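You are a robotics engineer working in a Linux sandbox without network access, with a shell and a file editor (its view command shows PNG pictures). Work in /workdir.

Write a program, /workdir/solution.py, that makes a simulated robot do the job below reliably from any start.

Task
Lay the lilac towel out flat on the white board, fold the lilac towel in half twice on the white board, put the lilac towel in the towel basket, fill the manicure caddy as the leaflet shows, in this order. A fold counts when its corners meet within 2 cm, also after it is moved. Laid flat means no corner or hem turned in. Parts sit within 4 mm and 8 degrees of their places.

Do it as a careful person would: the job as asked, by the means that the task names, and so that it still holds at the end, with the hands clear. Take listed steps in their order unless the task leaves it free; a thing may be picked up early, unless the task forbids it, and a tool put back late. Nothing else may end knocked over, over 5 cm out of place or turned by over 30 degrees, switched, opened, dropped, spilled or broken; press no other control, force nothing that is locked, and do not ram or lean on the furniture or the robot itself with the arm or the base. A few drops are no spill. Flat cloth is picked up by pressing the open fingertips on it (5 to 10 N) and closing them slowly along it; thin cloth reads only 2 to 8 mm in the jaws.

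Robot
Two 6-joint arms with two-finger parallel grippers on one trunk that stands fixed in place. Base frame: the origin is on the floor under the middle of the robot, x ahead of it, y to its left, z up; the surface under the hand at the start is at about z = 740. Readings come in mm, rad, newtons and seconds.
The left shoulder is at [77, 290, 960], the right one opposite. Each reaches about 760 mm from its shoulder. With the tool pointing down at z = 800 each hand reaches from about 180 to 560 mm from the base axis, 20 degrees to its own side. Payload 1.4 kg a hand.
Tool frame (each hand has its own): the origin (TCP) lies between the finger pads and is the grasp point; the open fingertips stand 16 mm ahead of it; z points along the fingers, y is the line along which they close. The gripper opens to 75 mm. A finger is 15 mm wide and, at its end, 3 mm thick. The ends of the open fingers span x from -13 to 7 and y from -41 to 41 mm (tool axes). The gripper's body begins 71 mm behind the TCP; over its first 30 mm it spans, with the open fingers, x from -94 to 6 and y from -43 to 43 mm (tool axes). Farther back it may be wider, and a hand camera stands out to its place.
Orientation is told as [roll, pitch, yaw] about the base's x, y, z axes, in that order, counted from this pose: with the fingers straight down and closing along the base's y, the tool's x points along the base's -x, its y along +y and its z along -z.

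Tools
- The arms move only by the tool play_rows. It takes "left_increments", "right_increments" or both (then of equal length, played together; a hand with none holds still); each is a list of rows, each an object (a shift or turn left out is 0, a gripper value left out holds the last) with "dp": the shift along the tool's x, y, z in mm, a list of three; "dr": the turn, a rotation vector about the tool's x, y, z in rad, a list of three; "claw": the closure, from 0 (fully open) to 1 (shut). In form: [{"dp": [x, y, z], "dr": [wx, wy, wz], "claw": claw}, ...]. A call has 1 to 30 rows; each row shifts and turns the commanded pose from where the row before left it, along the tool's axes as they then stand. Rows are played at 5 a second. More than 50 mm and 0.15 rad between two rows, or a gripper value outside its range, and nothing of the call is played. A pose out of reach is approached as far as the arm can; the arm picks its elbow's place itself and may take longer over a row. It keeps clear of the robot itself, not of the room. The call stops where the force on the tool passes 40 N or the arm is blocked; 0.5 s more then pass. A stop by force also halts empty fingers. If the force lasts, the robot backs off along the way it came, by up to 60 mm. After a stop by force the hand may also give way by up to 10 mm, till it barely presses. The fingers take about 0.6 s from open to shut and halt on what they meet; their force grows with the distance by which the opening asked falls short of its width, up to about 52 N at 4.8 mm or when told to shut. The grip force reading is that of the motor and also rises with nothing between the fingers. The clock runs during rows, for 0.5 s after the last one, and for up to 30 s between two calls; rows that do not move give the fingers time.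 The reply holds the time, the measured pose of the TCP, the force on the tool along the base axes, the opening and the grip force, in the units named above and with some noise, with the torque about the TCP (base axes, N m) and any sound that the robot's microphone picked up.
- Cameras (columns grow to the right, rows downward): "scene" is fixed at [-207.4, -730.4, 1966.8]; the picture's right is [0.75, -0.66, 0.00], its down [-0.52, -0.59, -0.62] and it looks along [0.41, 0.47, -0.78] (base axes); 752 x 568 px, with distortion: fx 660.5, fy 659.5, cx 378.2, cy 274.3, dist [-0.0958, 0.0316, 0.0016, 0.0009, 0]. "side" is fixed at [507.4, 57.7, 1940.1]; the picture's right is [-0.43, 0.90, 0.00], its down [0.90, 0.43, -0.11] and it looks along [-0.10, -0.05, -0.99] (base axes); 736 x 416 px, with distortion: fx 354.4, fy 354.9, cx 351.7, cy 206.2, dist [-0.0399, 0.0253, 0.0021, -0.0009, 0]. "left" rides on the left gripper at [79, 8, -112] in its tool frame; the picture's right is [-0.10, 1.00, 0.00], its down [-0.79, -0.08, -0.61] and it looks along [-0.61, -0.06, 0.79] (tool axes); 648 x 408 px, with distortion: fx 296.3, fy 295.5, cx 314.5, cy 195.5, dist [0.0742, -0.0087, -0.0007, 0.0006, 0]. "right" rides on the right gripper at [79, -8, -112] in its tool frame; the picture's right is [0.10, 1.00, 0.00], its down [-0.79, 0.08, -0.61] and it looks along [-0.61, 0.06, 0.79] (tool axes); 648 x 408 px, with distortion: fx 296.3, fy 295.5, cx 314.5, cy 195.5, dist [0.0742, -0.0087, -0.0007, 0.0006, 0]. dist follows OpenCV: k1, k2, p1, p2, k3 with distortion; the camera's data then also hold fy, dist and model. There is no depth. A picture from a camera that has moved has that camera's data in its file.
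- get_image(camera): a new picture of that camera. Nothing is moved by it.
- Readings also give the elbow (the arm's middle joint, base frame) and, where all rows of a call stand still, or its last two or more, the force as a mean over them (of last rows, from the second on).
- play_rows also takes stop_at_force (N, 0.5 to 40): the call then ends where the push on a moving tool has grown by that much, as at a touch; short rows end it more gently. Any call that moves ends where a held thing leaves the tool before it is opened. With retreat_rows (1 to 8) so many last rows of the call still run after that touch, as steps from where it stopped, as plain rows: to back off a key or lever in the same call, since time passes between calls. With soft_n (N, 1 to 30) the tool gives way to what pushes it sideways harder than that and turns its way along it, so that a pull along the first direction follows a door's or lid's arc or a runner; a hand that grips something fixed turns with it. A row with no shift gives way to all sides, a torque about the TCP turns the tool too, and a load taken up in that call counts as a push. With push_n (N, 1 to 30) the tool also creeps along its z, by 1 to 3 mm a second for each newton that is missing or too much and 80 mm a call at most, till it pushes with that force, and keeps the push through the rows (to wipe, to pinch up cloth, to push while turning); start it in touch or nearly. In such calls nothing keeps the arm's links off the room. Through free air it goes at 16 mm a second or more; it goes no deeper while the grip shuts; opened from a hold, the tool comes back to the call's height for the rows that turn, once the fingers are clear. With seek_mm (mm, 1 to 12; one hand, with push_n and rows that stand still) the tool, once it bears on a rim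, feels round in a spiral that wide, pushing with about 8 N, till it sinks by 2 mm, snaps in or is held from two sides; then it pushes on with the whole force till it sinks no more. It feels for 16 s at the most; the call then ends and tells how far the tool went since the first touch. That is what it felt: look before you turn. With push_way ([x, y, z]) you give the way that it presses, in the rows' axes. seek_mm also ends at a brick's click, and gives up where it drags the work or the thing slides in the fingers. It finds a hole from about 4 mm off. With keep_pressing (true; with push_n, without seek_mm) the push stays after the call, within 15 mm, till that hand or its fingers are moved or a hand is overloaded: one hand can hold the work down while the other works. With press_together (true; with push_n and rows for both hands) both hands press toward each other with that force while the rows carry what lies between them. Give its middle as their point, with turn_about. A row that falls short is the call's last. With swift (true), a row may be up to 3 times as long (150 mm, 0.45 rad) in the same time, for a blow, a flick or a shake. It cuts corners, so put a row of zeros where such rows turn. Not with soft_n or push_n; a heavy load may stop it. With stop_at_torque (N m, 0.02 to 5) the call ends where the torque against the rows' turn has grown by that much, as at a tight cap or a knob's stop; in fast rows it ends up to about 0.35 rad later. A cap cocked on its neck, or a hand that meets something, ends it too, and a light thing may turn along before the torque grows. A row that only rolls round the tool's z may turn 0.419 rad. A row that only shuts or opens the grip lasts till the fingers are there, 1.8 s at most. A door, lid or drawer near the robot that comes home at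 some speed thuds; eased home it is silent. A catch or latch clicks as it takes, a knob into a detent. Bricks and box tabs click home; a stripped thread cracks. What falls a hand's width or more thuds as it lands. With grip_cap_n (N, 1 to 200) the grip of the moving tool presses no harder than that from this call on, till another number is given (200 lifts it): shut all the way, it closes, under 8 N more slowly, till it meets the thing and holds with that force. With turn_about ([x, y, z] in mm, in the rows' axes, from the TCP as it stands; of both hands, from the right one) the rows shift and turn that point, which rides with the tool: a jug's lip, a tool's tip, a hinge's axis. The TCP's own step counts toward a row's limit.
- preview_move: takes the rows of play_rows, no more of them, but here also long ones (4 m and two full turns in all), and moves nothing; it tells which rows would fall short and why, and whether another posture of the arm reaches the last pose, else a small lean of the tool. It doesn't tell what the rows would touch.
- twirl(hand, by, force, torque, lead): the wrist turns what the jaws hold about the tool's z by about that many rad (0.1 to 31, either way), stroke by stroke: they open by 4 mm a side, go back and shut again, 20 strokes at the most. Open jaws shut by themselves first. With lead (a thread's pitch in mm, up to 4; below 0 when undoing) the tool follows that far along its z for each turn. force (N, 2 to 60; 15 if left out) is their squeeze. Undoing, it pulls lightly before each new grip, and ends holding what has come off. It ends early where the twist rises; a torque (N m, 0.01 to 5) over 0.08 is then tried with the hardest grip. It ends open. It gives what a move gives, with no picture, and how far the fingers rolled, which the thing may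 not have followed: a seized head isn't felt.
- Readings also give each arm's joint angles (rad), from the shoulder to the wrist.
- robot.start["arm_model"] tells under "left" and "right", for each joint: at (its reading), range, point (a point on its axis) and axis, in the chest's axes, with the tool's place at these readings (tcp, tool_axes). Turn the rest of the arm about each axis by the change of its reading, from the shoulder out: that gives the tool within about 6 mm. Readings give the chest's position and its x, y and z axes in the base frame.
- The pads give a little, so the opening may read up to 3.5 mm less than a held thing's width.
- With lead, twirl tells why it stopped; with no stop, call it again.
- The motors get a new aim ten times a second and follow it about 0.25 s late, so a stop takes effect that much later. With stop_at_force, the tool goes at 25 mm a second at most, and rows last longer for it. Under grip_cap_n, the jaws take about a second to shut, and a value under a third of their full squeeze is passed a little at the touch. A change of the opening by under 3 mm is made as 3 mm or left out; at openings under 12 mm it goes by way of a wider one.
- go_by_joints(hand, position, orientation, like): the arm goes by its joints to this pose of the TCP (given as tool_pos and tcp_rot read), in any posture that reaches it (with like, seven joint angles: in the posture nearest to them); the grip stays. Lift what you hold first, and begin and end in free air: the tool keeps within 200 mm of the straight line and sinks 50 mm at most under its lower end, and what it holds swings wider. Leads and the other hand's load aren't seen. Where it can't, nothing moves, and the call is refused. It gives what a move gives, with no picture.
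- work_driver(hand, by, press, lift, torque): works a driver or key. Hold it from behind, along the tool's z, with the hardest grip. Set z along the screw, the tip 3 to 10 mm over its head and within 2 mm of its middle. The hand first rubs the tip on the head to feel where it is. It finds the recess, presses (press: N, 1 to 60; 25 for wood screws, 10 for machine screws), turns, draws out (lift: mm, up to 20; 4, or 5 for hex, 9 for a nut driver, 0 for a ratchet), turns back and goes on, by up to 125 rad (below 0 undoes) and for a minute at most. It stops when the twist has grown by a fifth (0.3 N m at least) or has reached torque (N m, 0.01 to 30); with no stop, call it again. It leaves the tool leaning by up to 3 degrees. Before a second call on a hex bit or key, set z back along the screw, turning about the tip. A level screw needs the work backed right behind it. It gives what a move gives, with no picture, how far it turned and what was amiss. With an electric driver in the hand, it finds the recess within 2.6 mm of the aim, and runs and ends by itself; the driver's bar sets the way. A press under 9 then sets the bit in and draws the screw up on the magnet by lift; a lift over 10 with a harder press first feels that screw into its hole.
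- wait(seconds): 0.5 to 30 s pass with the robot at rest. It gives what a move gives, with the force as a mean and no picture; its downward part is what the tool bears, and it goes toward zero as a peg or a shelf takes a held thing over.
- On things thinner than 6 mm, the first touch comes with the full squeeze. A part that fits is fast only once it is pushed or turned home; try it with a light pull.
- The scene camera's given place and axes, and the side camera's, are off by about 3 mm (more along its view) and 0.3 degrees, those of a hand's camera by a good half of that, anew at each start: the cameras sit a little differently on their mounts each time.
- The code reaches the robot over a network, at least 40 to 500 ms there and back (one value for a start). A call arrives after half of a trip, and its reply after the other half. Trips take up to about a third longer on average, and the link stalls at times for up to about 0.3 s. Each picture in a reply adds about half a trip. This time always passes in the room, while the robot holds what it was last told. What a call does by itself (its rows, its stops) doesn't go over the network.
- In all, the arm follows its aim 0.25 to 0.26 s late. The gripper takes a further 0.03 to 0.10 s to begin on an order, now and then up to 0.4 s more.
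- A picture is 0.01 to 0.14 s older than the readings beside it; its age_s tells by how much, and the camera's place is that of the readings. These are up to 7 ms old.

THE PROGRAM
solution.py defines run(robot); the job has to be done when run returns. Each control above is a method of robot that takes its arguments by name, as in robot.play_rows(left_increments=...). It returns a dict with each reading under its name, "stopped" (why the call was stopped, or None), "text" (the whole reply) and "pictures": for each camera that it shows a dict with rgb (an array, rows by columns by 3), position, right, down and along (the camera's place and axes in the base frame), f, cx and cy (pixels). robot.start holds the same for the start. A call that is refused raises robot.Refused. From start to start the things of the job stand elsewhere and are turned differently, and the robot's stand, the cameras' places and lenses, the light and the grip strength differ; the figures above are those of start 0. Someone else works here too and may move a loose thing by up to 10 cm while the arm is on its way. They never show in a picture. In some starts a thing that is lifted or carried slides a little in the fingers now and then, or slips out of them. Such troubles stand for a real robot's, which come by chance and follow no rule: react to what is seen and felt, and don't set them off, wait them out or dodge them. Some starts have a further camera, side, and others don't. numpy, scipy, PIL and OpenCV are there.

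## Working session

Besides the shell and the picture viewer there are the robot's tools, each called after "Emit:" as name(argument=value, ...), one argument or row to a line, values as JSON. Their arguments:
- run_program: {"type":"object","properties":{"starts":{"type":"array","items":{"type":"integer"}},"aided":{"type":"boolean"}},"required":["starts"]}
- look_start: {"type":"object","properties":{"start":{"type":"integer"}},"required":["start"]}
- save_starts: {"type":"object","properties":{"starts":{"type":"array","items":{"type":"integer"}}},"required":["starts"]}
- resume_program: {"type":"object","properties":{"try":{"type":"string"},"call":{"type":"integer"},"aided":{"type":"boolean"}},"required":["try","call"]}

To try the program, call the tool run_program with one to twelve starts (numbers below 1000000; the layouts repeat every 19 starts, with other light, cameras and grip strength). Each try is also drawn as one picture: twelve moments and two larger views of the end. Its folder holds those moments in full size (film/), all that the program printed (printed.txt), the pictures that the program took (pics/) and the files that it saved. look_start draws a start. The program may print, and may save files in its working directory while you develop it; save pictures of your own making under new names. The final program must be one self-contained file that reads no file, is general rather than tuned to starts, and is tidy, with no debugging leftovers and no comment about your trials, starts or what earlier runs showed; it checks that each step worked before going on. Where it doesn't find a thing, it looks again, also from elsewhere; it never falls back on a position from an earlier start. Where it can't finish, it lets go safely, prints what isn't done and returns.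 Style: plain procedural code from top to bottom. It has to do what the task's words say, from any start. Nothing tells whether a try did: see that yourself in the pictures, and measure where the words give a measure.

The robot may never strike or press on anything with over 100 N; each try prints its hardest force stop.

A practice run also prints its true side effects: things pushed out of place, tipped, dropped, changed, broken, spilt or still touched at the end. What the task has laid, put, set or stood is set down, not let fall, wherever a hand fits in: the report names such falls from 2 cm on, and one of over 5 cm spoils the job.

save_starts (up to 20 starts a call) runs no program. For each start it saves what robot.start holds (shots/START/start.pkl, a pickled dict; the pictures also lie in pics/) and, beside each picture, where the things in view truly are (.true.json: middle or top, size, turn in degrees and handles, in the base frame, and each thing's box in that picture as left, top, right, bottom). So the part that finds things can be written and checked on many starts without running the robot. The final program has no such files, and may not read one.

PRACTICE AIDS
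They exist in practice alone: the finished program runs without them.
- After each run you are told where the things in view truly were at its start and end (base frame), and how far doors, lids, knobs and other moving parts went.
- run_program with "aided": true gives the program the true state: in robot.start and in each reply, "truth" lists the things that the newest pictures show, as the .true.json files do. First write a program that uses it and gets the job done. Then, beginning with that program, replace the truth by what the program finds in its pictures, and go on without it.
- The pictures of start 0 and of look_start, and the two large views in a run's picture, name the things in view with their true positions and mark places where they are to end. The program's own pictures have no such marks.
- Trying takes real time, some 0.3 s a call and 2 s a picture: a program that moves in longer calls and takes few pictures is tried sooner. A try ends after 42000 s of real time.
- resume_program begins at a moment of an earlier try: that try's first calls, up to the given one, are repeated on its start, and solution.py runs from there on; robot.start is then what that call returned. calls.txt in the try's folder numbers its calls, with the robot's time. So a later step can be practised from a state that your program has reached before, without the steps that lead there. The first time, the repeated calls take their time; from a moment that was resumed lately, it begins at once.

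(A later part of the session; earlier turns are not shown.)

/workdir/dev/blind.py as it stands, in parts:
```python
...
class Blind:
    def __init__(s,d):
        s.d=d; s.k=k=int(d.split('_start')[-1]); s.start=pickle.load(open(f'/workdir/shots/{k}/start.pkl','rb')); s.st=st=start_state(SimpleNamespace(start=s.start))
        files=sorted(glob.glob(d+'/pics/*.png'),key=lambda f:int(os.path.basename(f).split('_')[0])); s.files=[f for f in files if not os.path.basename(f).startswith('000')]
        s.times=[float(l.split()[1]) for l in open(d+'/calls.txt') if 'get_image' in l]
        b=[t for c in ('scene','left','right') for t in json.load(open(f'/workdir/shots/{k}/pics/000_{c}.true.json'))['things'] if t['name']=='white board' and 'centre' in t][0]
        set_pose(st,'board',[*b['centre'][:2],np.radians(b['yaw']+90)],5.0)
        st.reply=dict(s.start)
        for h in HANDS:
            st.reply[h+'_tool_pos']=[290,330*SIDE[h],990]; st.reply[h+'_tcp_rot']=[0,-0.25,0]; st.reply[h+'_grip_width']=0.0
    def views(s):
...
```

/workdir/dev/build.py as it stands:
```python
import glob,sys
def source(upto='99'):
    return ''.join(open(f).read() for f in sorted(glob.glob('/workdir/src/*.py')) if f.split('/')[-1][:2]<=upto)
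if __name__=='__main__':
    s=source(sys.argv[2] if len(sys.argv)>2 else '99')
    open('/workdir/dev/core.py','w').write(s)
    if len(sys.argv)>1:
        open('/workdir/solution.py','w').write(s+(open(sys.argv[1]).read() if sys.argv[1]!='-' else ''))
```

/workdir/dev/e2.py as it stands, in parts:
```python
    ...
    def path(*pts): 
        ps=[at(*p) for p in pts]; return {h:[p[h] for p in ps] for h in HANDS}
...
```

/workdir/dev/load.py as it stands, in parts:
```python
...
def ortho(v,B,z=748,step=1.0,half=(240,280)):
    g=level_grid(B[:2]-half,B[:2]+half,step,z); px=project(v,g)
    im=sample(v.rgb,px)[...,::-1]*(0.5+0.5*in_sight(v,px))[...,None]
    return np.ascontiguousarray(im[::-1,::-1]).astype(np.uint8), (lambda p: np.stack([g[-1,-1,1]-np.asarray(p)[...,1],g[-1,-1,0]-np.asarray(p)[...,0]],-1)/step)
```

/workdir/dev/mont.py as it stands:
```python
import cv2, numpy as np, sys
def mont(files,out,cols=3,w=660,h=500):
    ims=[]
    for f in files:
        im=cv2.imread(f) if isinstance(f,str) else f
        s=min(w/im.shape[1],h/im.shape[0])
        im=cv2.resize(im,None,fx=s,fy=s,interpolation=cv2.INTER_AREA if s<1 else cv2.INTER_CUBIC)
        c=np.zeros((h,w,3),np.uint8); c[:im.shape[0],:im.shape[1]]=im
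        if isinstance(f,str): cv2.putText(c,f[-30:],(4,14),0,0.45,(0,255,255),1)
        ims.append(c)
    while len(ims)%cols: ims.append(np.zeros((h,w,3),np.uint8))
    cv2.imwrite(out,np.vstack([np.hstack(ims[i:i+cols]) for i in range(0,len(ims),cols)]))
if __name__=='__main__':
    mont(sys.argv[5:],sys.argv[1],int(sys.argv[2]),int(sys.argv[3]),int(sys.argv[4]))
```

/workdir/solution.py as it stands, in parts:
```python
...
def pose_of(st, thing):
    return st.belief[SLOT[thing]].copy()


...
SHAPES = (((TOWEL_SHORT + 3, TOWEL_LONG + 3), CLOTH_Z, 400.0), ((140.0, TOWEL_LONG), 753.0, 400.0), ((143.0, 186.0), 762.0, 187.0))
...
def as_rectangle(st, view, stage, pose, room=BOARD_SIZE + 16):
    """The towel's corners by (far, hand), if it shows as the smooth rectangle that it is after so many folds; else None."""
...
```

View /workdir/runs/032_start203/film.png

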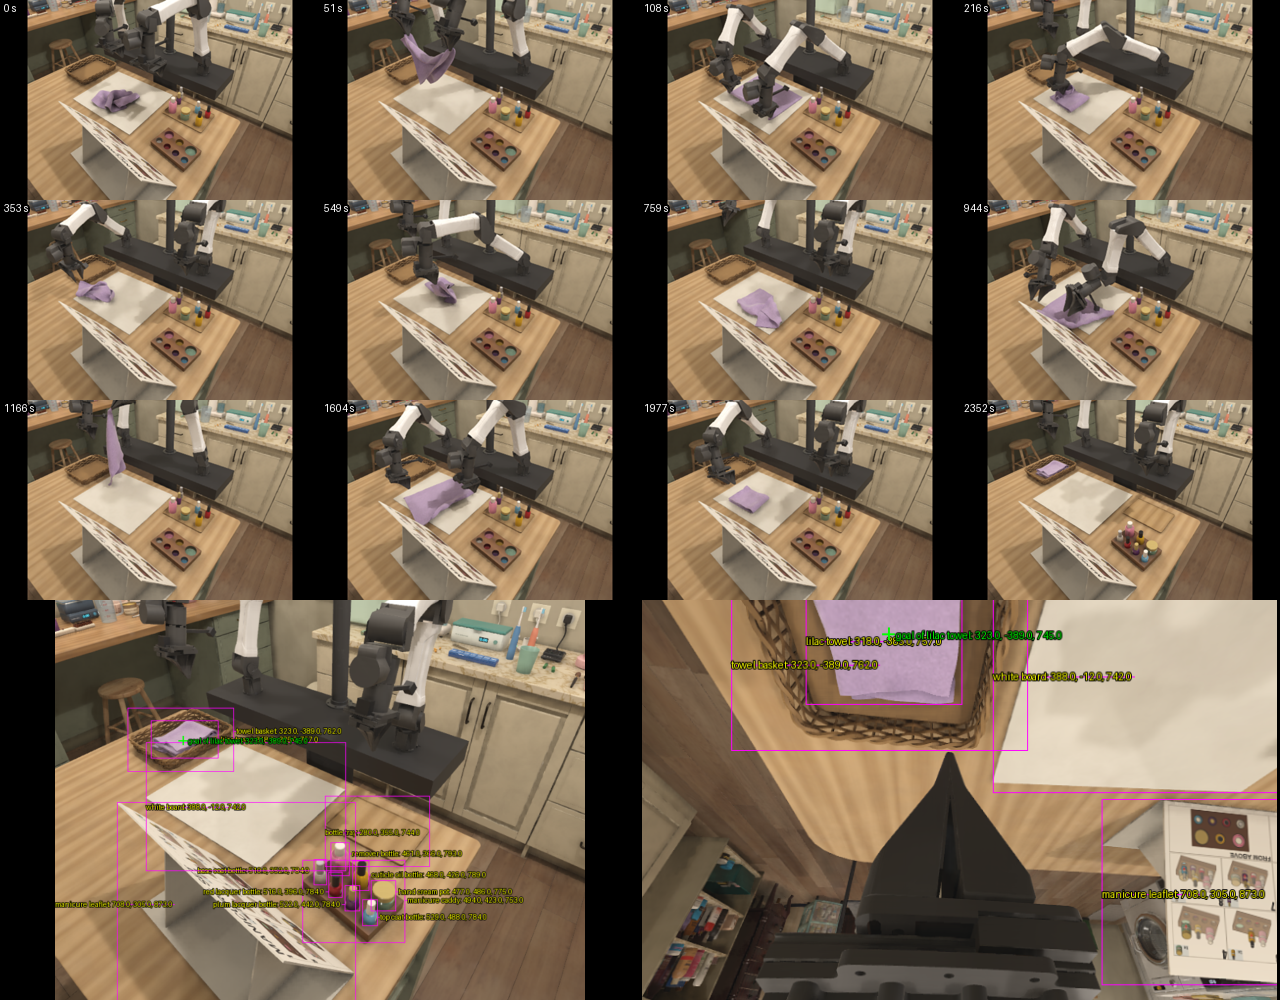

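View /workdir/runs/032_start208/film.png

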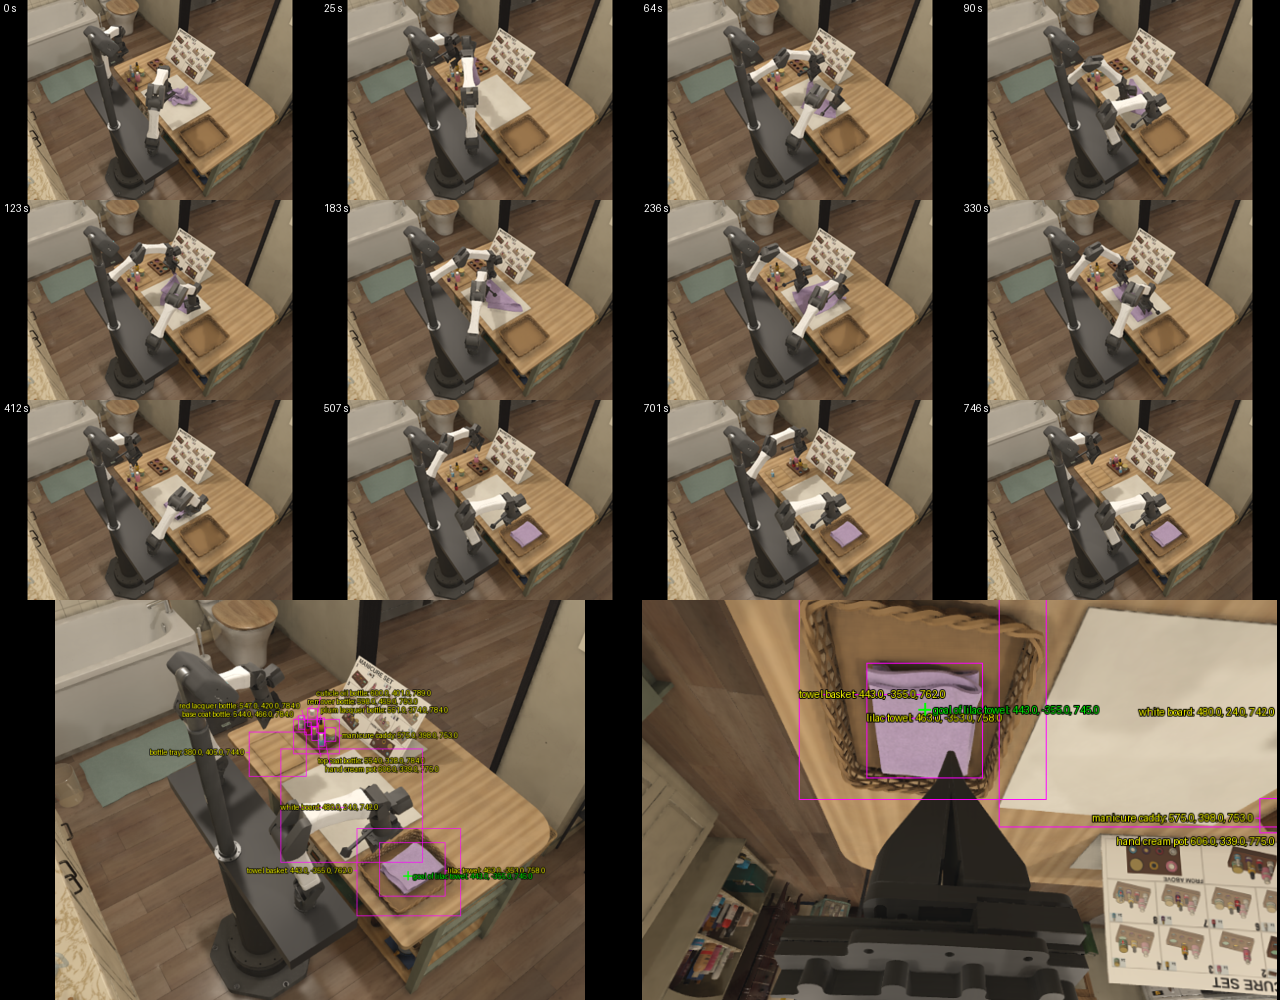

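```bash
cd /workdir; for d in runs/025_start* runs/028_start* runs/030_start*; do echo "$d: $(grep -h 'STACK' $d/res.txt | sed 's/ box.*/ (basket)/' | sed 's/^ *//' | cut -c1-70 | tr '\n' '|')"; done; python3 - <<'EOF'
import glob,os,cv2,sys,numpy as np
sys.path.insert(0,'/workdir/dev')
from mont import mont
ims=[]
for k in range(200,212):
    fs=sorted(glob.glob(f'/workdir/runs/032_start{k}/pics/*.png'),key=lambda f:int(os.path.basename(f).split('_')[0]))
    r=[f for f in fs if f.endswith('right.png')]; l=[f for f in fs if f.endswith('left.png')]
    for f in (r[-1],l[-1]):
        im=cv2.imread(f); cv2.putText(im,str(k),(8,395),0,1.2,(0,255,255),3); ims.append(im)
mont(ims,'/workdir/v/m1.png',4,420,264)
EOF
```

```text
runs/025_start145: STACK 16 [[3, 6], [9, 14], [10, 1]] [3, 9, 22, 22]|STACK 18 [[6, 0], [18, -3], [15, -10]] [3, 8, 20, 17] (basket)|
runs/025_start146: STACK 16 [[3, 1], [-8, 8], [2, -5]] [3, 9, 25, 15]|
runs/025_start147: STACK 17 [[1, -4], [-1, -7], [-2, 10]] [3, 9, 20, 21]|STACK 15 [[0, -4], [4, -11], [4, 4]] [3, 9, 19, 22] (basket)|
runs/025_start148: STACK 21 [[3, 5], [-1, -3], [-15, 13]] [3, 10, 17, 27]|STACK 19 [[11, -2], [9, -16], [-2, 0]] [3, 9, 17, 24] (basket)|
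runs/025_start149: STACK 18 [[2, -1], [0, -8], [-1, 10]] [4, 10, 18, 22]|STACK 15 [[8, -2], [11, -11], [12, -1]] [3, 9, 17, 22] (basket)|
runs/025_start150: STACK 12 [[2, -1], [3, -8], [-2, 3]] [3, 9, 16, 22]|STACK 15 [[4, -2], [15, -1], [8, 1]] [3, 8, 16, 21] (basket)|
runs/025_start151: STACK 13 [[0, -2], [-1, -7], [-1, 6]] [3, 9, 15, 21]|STACK 13 [[3, -2], [10, -5], [13, -1]] [3, 8, 15, 21] (basket)|STACK 16 [[6, 2], [4, -6], [0, 10]] [3, 9, 14, 23]|STACK 16 [[4, 6], [5, -10], [3, 5]] [3, 9, 6, 24] (basket)|
runs/025_start152: STACK 14 [[3, 4], [-8, -1], [-3, 12]] [3, 9, 24, 23]|STACK 17 [[8, 6], [0, -9], [10, 5]] [3, 8, 17, 20] (basket)|STACK 18 [[2, 0], [-4, -10], [-3, 8]] [5, 11, 15, 22]|
runs/025_start153: STACK 12 [[4, 2], [4, 0], [4, 12]] [3, 8, 14, 25]|STACK 13 [[5, 5], [9, 6], [11, 7]] [3, 8, 13, 25] (basket)|STACK 18 [[4, 0], [0, -6], [3, 12]] [3, 9, 17, 20]|
runs/025_start154: STACK 12 [[-1, 0], [1, 0], [-1, 12]] [3, 9, 19, 22]|STACK 14 [[-4, 1], [-2, -6], [3, 8]] [3, 9, 18, 23] (basket)|STACK 18 [[9, 5], [5, -4], [4, 14]] [6, 9, 14, 24]|STACK 13 [[11, 3], [6, -6], [12, 7]] [3, 7, 8, 22] (basket)|
runs/025_start155: STACK 16 [[3, 1], [4, -5], [3, 11]] [3, 9, 15, 22]|STACK 16 [[5, 0], [8, -9], [12, 8]] [3, 8, 17, 20] (basket)|
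runs/025_start156: STACK 13 [[0, -4], [-6, -10], [-6, 3]] [3, 9, 18, 22]|STACK 34 [[2, -14], [3, -35], [0, -33]] [3, 3, 6, 13] (basket)|
runs/028_start169: 
runs/028_start171: STACK 19 [[5, 5], [-8, -2], [-2, 16]] [3, 8, 15, 20]|STACK 18 [[4, 6], [-8, -7], [0, 5]] [3, 8, 8, 20] (basket)|
runs/028_start172: STACK 13 [[2, 8], [-10, 1], [-4, 12]] [3, 8, 15, 24]|STACK 18 [[5, 5], [0, -8], [11, 7]] [3, 3, 9, 30] (basket)|
runs/028_start174: STACK 17 [[-1, 1], [-5, -2], [4, 13]] [3, 11, 15, 25]|STACK 13 [[5, -5], [6, 0], [13, 1]] [3, 9, 15, 25] (basket)|
runs/028_start175: STACK 26 [[0, 3], [-23, -5], [-3, 13]] [3, 13, 14, 19]|STACK 26 [[0, 1], [-26, -6], [-4, 5]] [3, 9, 17, 19] (basket)|
runs/028_start177: STACK 16 [[1, 2], [-10, -5], [-4, 11]] [3, 9, 16, 23]|STACK 23 [[2, -17], [-11, -18], [1, 2]] [3, 22, 28, 42] (basket)|
runs/028_start180: STACK 17 [[-2, 1], [-15, -9], [-11, 5]] [3, 9, 15, 22]|STACK 28 [[22, 13], [1, -6], [3, 7]] [3, 22, 22, 41] (basket)|
runs/028_start181: STACK 18 [[-1, 0], [-12, -6], [-4, 11]] [3, 9, 24, 22]|STACK 21 [[6, 9], [-2, 1], [13, 16]] [3, 8, 12, 21] (basket)|
runs/028_start183: STACK 18 [[4, 3], [-2, -3], [1, 15]] [3, 10, 18, 20]|STACK 16 [[3, 3], [-1, -7], [7, 8]] [3, 8, 13, 20] (basket)|STACK 19 [[6, 7], [-6, -1], [-2, 17]] [3, 10, 15, 23]|STACK 31 [[18, 7], [13, 4], [20, 24]] [5, 24, 28, 31] (basket)|
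runs/028_start184: STACK 16 [[3, 0], [-5, -3], [-1, 13]] [3, 9, 15, 21]|STACK 14 [[5, -3], [10, -10], [12, -2]] [3, 8, 12, 25] (basket)|STACK 11 [[0, 0], [0, -2], [0, 10]] [3, 9, 15, 22]|STACK 15 [[5, 1], [13, -7], [11, 4]] [3, 9, 13, 20] (basket)|
runs/028_start185: STACK 16 [[-3, -1], [-16, -6], [-11, 8]] [3, 9, 23, 23]|STACK 20 [[3, 8], [-4, 4], [3, 20]] [3, 9, 15, 24] (basket)|STACK 17 [[5, -1], [-6, -4], [-8, 11]] [4, 11, 14, 23]|
runs/028_start187: STACK 10 [[-1, 5], [-4, 3], [-3, 10]] [3, 9, 19, 24]|STACK 26 [[2, -3], [24, 4], [25, 7]] [3, 8, 26, 33] (basket)|
runs/030_start175: STACK 17 [[-1, -4], [-13, -6], [-3, 9]] [3, 8, 24, 23]|STACK 97 [[18, -82], [4, -97], [17, -84]] [12, 3, 18, 17] (basket)|
runs/030_start177: STACK 14 [[-4, -8], [-6, -9], [-3, 6]] [3, 9, 20, 21]|STACK 66 [[-44, -47], [-44, -50], [-38, -45]] [3, 3, 10, 18] (basket)|
runs/030_start180: STACK 16 [[-1, -8], [-14, 3], [-10, -10]] [3, 8, 22, 23]|STACK 86 [[-12, -66], [-24, -67], [-20, -84]] [3, 3, 15, 15] (basket)|
runs/030_start181: STACK 18 [[-4, -9], [0, -7], [1, 9]] [3, 8, 21, 22]|STACK 23 [[0, -12], [8, -10], [14, 6]] [3, 8, 21, 24] (basket)|
runs/030_start183: STACK 13 [[1, -5], [0, -3], [-2, 8]] [3, 9, 15, 21]|STACK 17 [[9, -14], [11, -9], [13, -3]] [12, 17, 26, 33] (basket)|
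runs/030_start184: STACK 15 [[1, -8], [-4, -13], [-9, 2]] [3, 8, 22, 22]|STACK 94 [[-16, -74], [-20, -93], [-23, -76]] [3, 3, 16, 15] (basket)|
runs/030_start185: STACK 17 [[-1, -6], [-11, -10], [-8, 7]] [3, 8, 15, 21]|STACK 12 [[-2, -4], [-11, -7], [-7, 0]] [3, 9, 17, 22] (basket)|
runs/030_start190: STACK 14 [[-1, -5], [-4, -6], [-6, 8]] [3, 8, 15, 21]|STACK 7 [[7, -2], [4, -3], [6, 1]] [3, 9, 16, 24] (basket)|
runs/030_start191: STACK 17 [[2, -5], [-4, -10], [0, 7]] [3, 9, 15, 20]|STACK 11 [[5, -4], [-3, -11], [5, -3]] [3, 9, 15, 28] (basket)|
runs/030_start193: STACK 19 [[4, -1], [1, -6], [3, 13]] [3, 9, 20, 21]|STACK 17 [[3, 1], [-3, -13], [6, 2]] [4, 9, 21, 21] (basket)|
runs/030_start195: 
runs/030_start197: STACK 16 [[-3, -8], [-6, -1], [-8, 8]] [3, 8, 17, 22]|STACK 46 [[-21, -42], [-22, -39], [-15, -27]] [3, 9, 18, 25] (basket)|
```

View /workdir/v/m1.png

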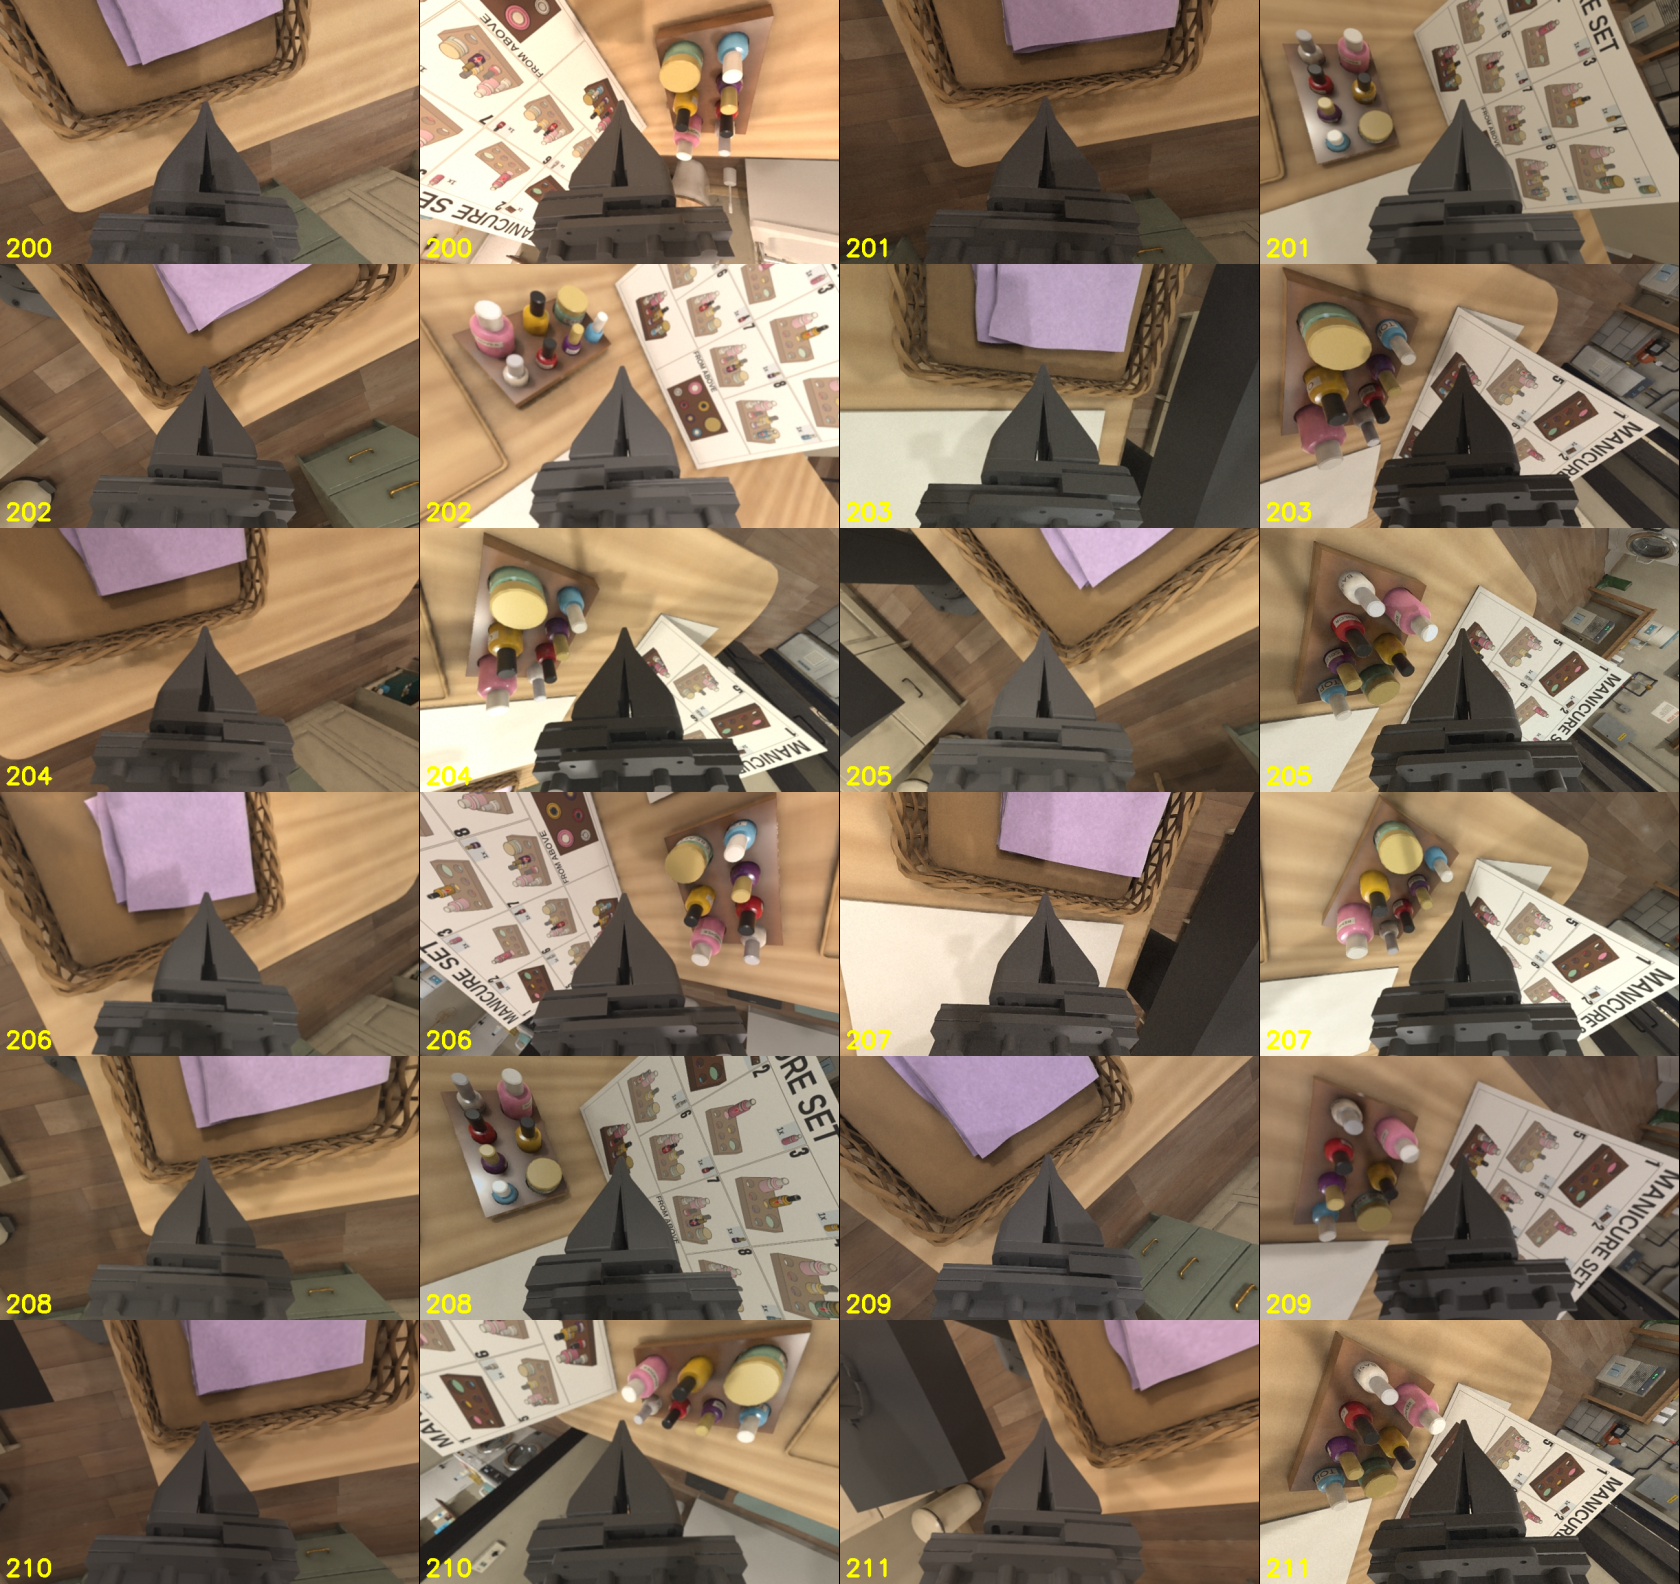

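Emit:
save_starts(
  starts=[200,201,202,203,204,205,206,207,208,209,210,211],
)

```text
shots/200: start.pkl, pics/000_scene.true.json, pics/000_right.true.json, pics/000_left.true.json, pics/000_side.true.json
shots/201: start.pkl, pics/000_scene.true.json, pics/000_right.true.json, pics/000_left.true.json, pics/000_side.true.json
shots/202: start.pkl, pics/000_scene.true.json, pics/000_right.true.json, pics/000_left.true.json, pics/000_side.true.json
shots/203: start.pkl, pics/000_scene.true.json, pics/000_right.true.json, pics/000_left.true.json, pics/000_side.true.json
shots/204: start.pkl, pics/000_scene.true.json, pics/000_right.true.json, pics/000_left.true.json, pics/000_side.true.json
shots/205: start.pkl, pics/000_scene.true.json, pics/000_right.true.json, pics/000_left.true.json, pics/000_side.true.json
shots/206: start.pkl, pics/000_scene.true.json, pics/000_right.true.json, pics/000_left.true.json, pics/000_side.true.json
shots/207: start.pkl, pics/000_scene.true.json, pics/000_right.true.json, pics/000_left.true.json, pics/000_side.true.json
shots/208: start.pkl, pics/000_scene.true.json, pics/000_right.true.json, pics/000_left.true.json, pics/000_side.true.json
shots/209: start.pkl, pics/000_scene.true.json, pics/000_right.true.json, pics/000_left.true.json, pics/000_side.true.json
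shots/210: start.pkl, pics/000_scene.true.json, pics/000_right.true.json, pics/000_left.true.json, pics/000_side.true.json
shots/211: start.pkl, pics/000_scene.true.json, pics/000_right.true.json, pics/000_left.true.json, pics/000_side.true.json
```

```bash
cd /workdir/dev; python3 build.py; cat > t104.py <<'EOF'
from blind import *
ims=[]
for k in range(200,212):
    B=Blind(f'/workdir/runs/032_start{k}'); st=B.st; last={}; seq=[]
    end=max(t for f,t in zip(B.files,B.times) if f.endswith('right.png'))
    for v in B.views():
        if v.t>end: break
        if not v.ok: continue
        for stage in (0,1,2):
            c=as_rectangle(st,v,stage,pose_of(st,'board'))
            if c is not None:
                if not seq or seq[-1][0]!=stage: seq.append((stage,int(v.t)))
                if stage not in last or seq[-1][1]==int(v.t): last[stage]=ortho(v,pose_of(st,'board'),SHAPES[stage][1],2.0,(210,250))[0]
    total=float(open(B.d+'/calls.txt').read().split('\n')[-2].split()[1])
    print(k,seq,'towel done',int(end),'bottle time',int(total-end),'left pictures after',sum(t>end for t in B.times),flush=True)
    for stage in (0,1,2):
        im=last.get(stage,np.zeros((210,250,3),np.uint8)); cv2.putText(im,str(k),(3,14),0,0.5,(0,0,255),1); ims.append(im)
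mont(ims,'/workdir/v/m1.png',6,250,210)
EOF
timeout 570 python3 t104.py; cmp ../solution.py sol_032.py && echo unchanged
```

```text
200 [(0, 133), (1, 173), (2, 231)] towel done 278 bottle time 297 left pictures after 31
201 [(0, 127), (1, 174), (2, 242)] towel done 293 bottle time 277 left pictures after 27
202 [(0, 131), (1, 180), (2, 242)] towel done 293 bottle time 344 left pictures after 32
203 [(0, 123), (1, 170), (2, 231), (0, 658), (1, 1282), (2, 1341), (0, 1860), (1, 1905), (2, 1969)] towel done 2019 bottle time 331 left pictures after 33
204 [(0, 125), (1, 171), (0, 453), (1, 498), (2, 552)] towel done 601 bottle time 264 left pictures after 27
205 [(0, 120), (1, 170), (2, 225), (0, 497), (1, 540), (2, 605)] towel done 656 bottle time 278 left pictures after 27
206 [(0, 383), (1, 432), (2, 488)] towel done 537 bottle time 272 left pictures after 27
207 [(0, 497), (1, 597), (2, 664)] towel done 720 bottle time 311 left pictures after 27
208 [(0, 299), (1, 340), (2, 393)] towel done 444 bottle time 301 left pictures after 32
209 [(0, 124), (1, 168), (2, 229), (0, 648), (1, 689), (2, 746)] towel done 794 bottle time 265 left pictures after 27
210 [(0, 117), (1, 159), (2, 215), (0, 789), (1, 829), (2, 890), (0, 1129), (1, 1178), (2, 1237)] towel done 1288 bottle time 333 left pictures after 36
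211 [(0, 111), (1, 151), (2, 207), (0, 744), (1, 788), (2, 846)] towel done 897 bottle time 317 left pictures after 33
unchanged
```

View /workdir/v/m1.png

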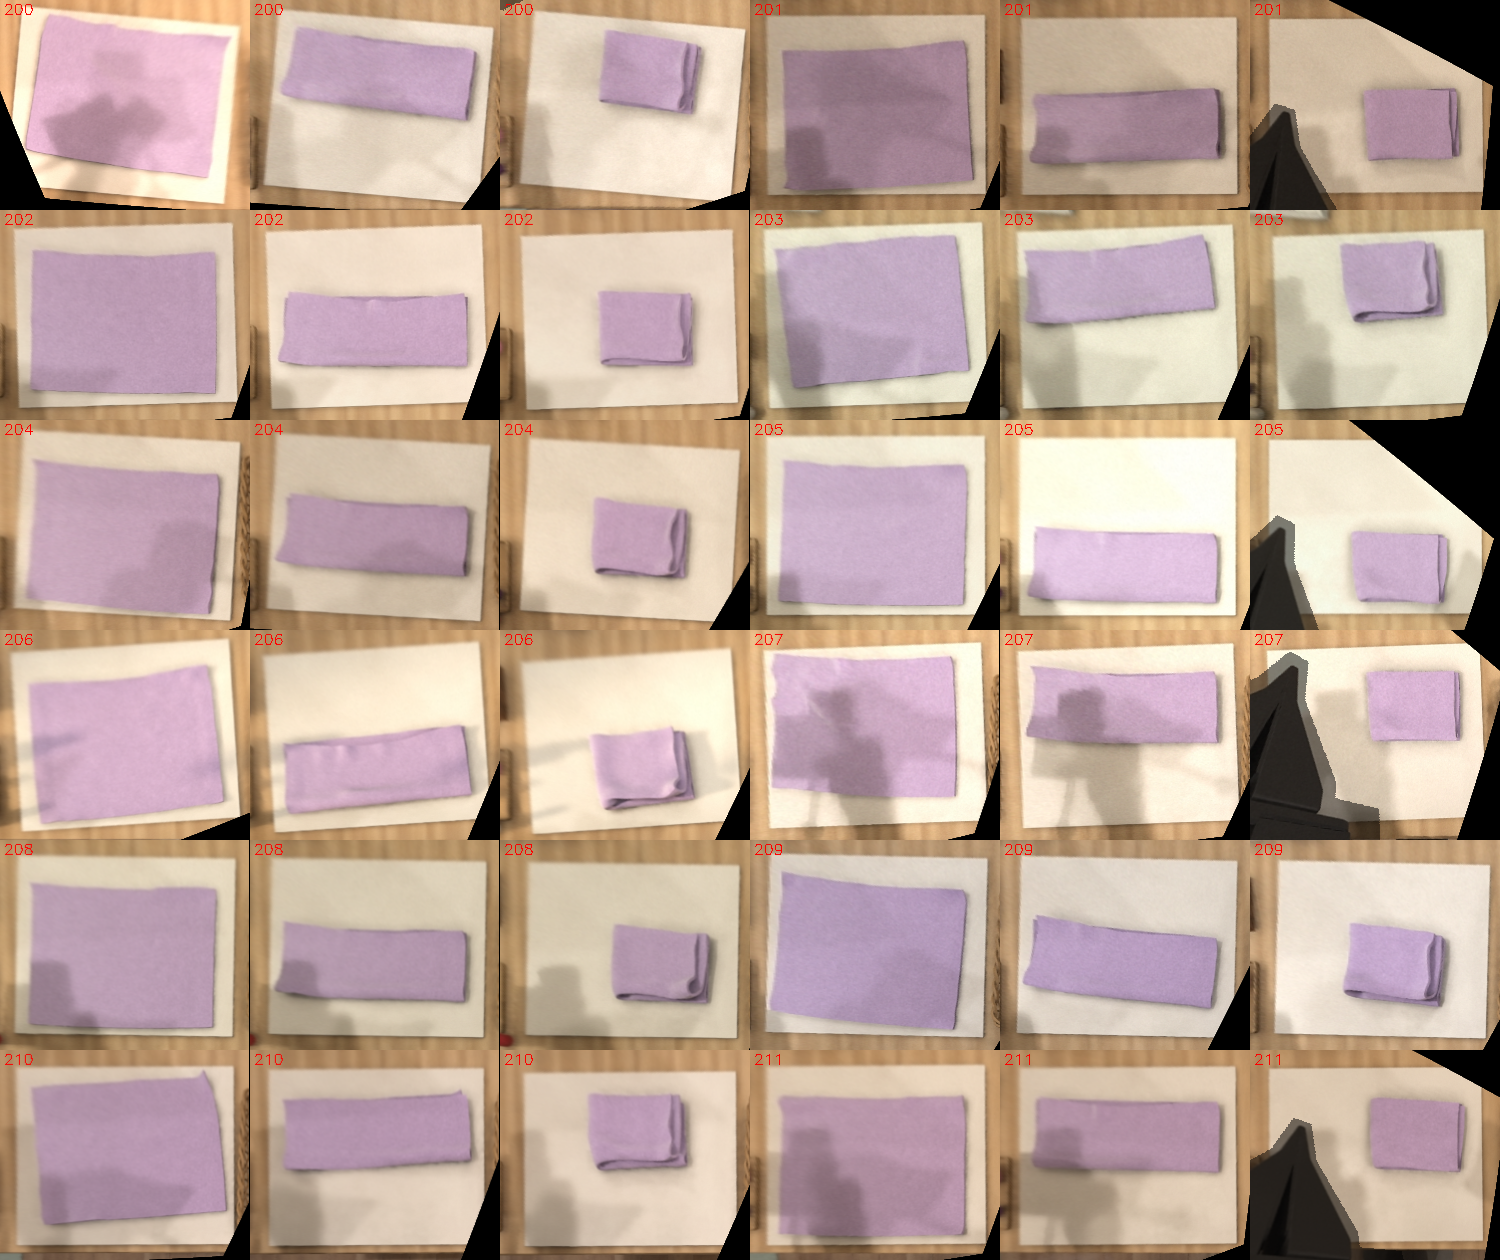

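```bash
cd /workdir/dev; cat > t105.py <<'EOF'
import glob,os,cv2,sys
from mont import mont
def pics(k,t0,t1):
    d=f'/workdir/runs/032_start{k}'
    fs=[f for f in sorted(glob.glob(d+'/pics/*.png'),key=lambda f:int(os.path.basename(f).split('_')[0])) if not os.path.basename(f).startswith('000')]
    ts=[float(l.split()[1]) for l in open(d+'/calls.txt') if 'get_image' in l]
    out=[]
    for f,t in zip(fs,ts):
        if t0<=t<=t1:
            im=cv2.imread(f); cv2.putText(im,'%d %ds'%(k,t),(8,395),0,1.3,(0,255,255),3); out.append(im)
    return out
ims=pics(204,170,250)[:10]+pics(211,205,285)[:10]
mont(ims,'/workdir/v/m1.png',5,324,204)
for k,t in ((200,278),(202,293),(203,2019),(208,444),(210,1288),(211,897),(201,293)):
    print(k,[int(float(l.split()[1])-t) for l in open(f'/workdir/runs/032_start{k}/calls.txt') if 'get_image' in l and float(l.split()[1])>t+1])
EOF
python3 t105.py
```

```text
200 [9, 13, 21, 30, 38, 45, 51, 62, 65, 82, 93, 96, 113, 125, 128, 146, 159, 163, 183, 194, 196, 213, 225, 228, 245, 258, 261, 276, 279, 286, 291]
202 [10, 15, 21, 28, 34, 54, 58, 64, 71, 78, 90, 94, 113, 127, 131, 150, 166, 170, 189, 202, 206, 224, 237, 240, 259, 272, 275, 295, 311, 316, 334, 338]
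203 [9, 13, 17, 23, 29, 37, 43, 56, 60, 78, 90, 94, 111, 125, 128, 147, 162, 166, 186, 200, 203, 222, 237, 240, 251, 255, 266, 270, 289, 302, 306, 323, 327]
208 [9, 12, 21, 26, 32, 45, 49, 67, 83, 86, 89, 94, 101, 111, 115, 134, 144, 147, 167, 177, 180, 199, 210, 213, 230, 241, 244, 262, 272, 275, 292, 295]
210 [9, 12, 16, 22, 29, 35, 48, 51, 62, 65, 83, 96, 99, 116, 128, 131, 148, 161, 165, 184, 197, 200, 217, 230, 234, 244, 247, 257, 260, 270, 274, 291, 304, 307, 323, 327]
211 [9, 13, 19, 25, 32, 45, 48, 67, 80, 84, 101, 114, 117, 136, 149, 152, 170, 183, 186, 203, 216, 219, 236, 250, 253, 263, 267, 277, 281, 290, 293, 309, 312]
201 [10, 16, 20, 28, 34, 48, 51, 70, 83, 87, 106, 117, 121, 138, 149, 153, 170, 181, 185, 203, 215, 219, 236, 247, 250, 268, 271]
```

View /workdir/v/m1.png

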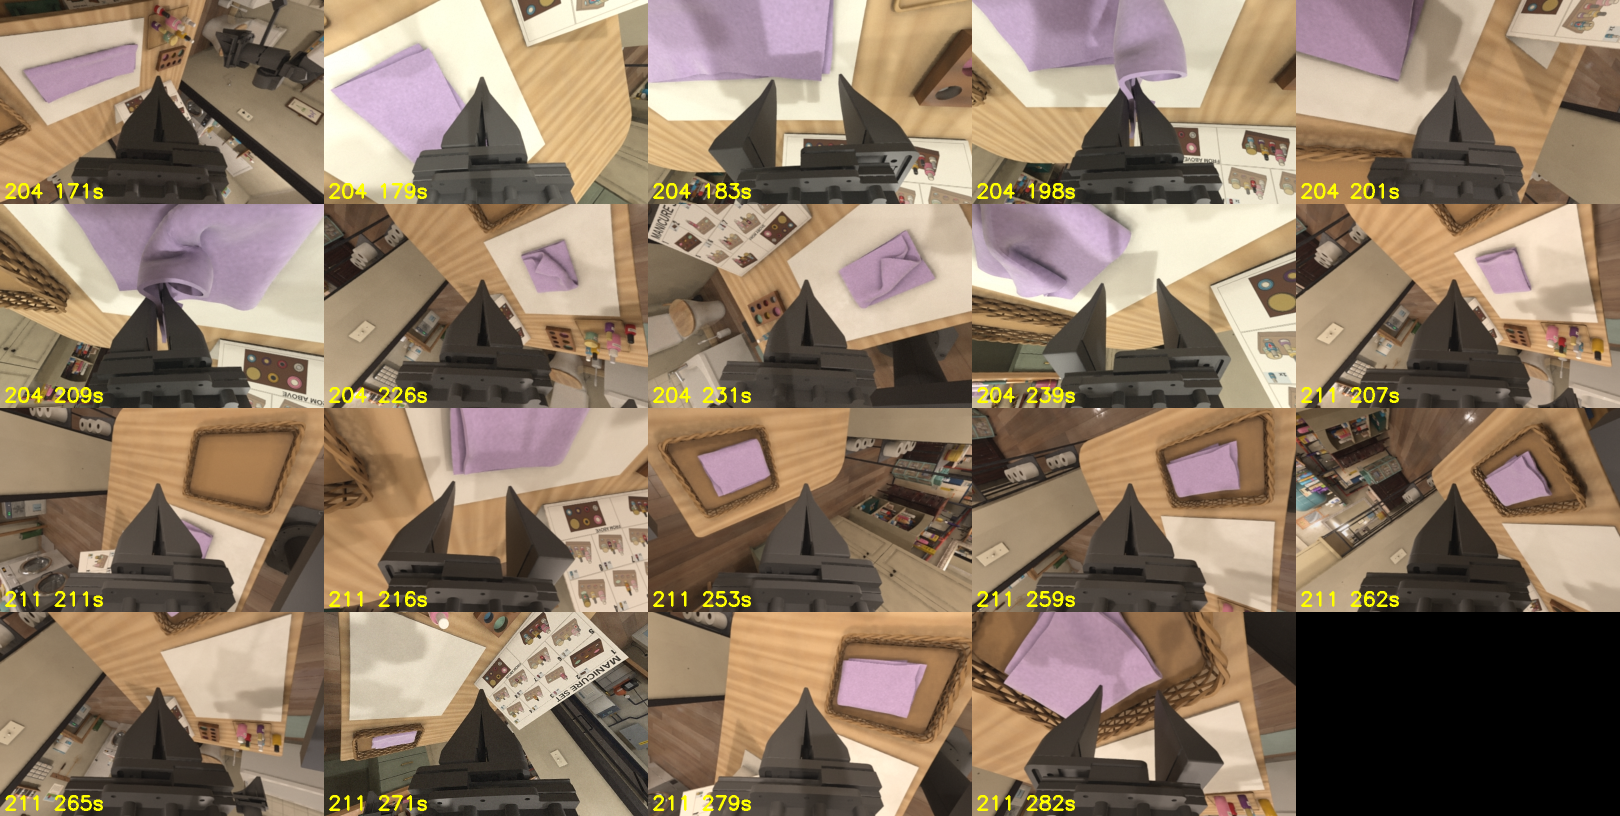

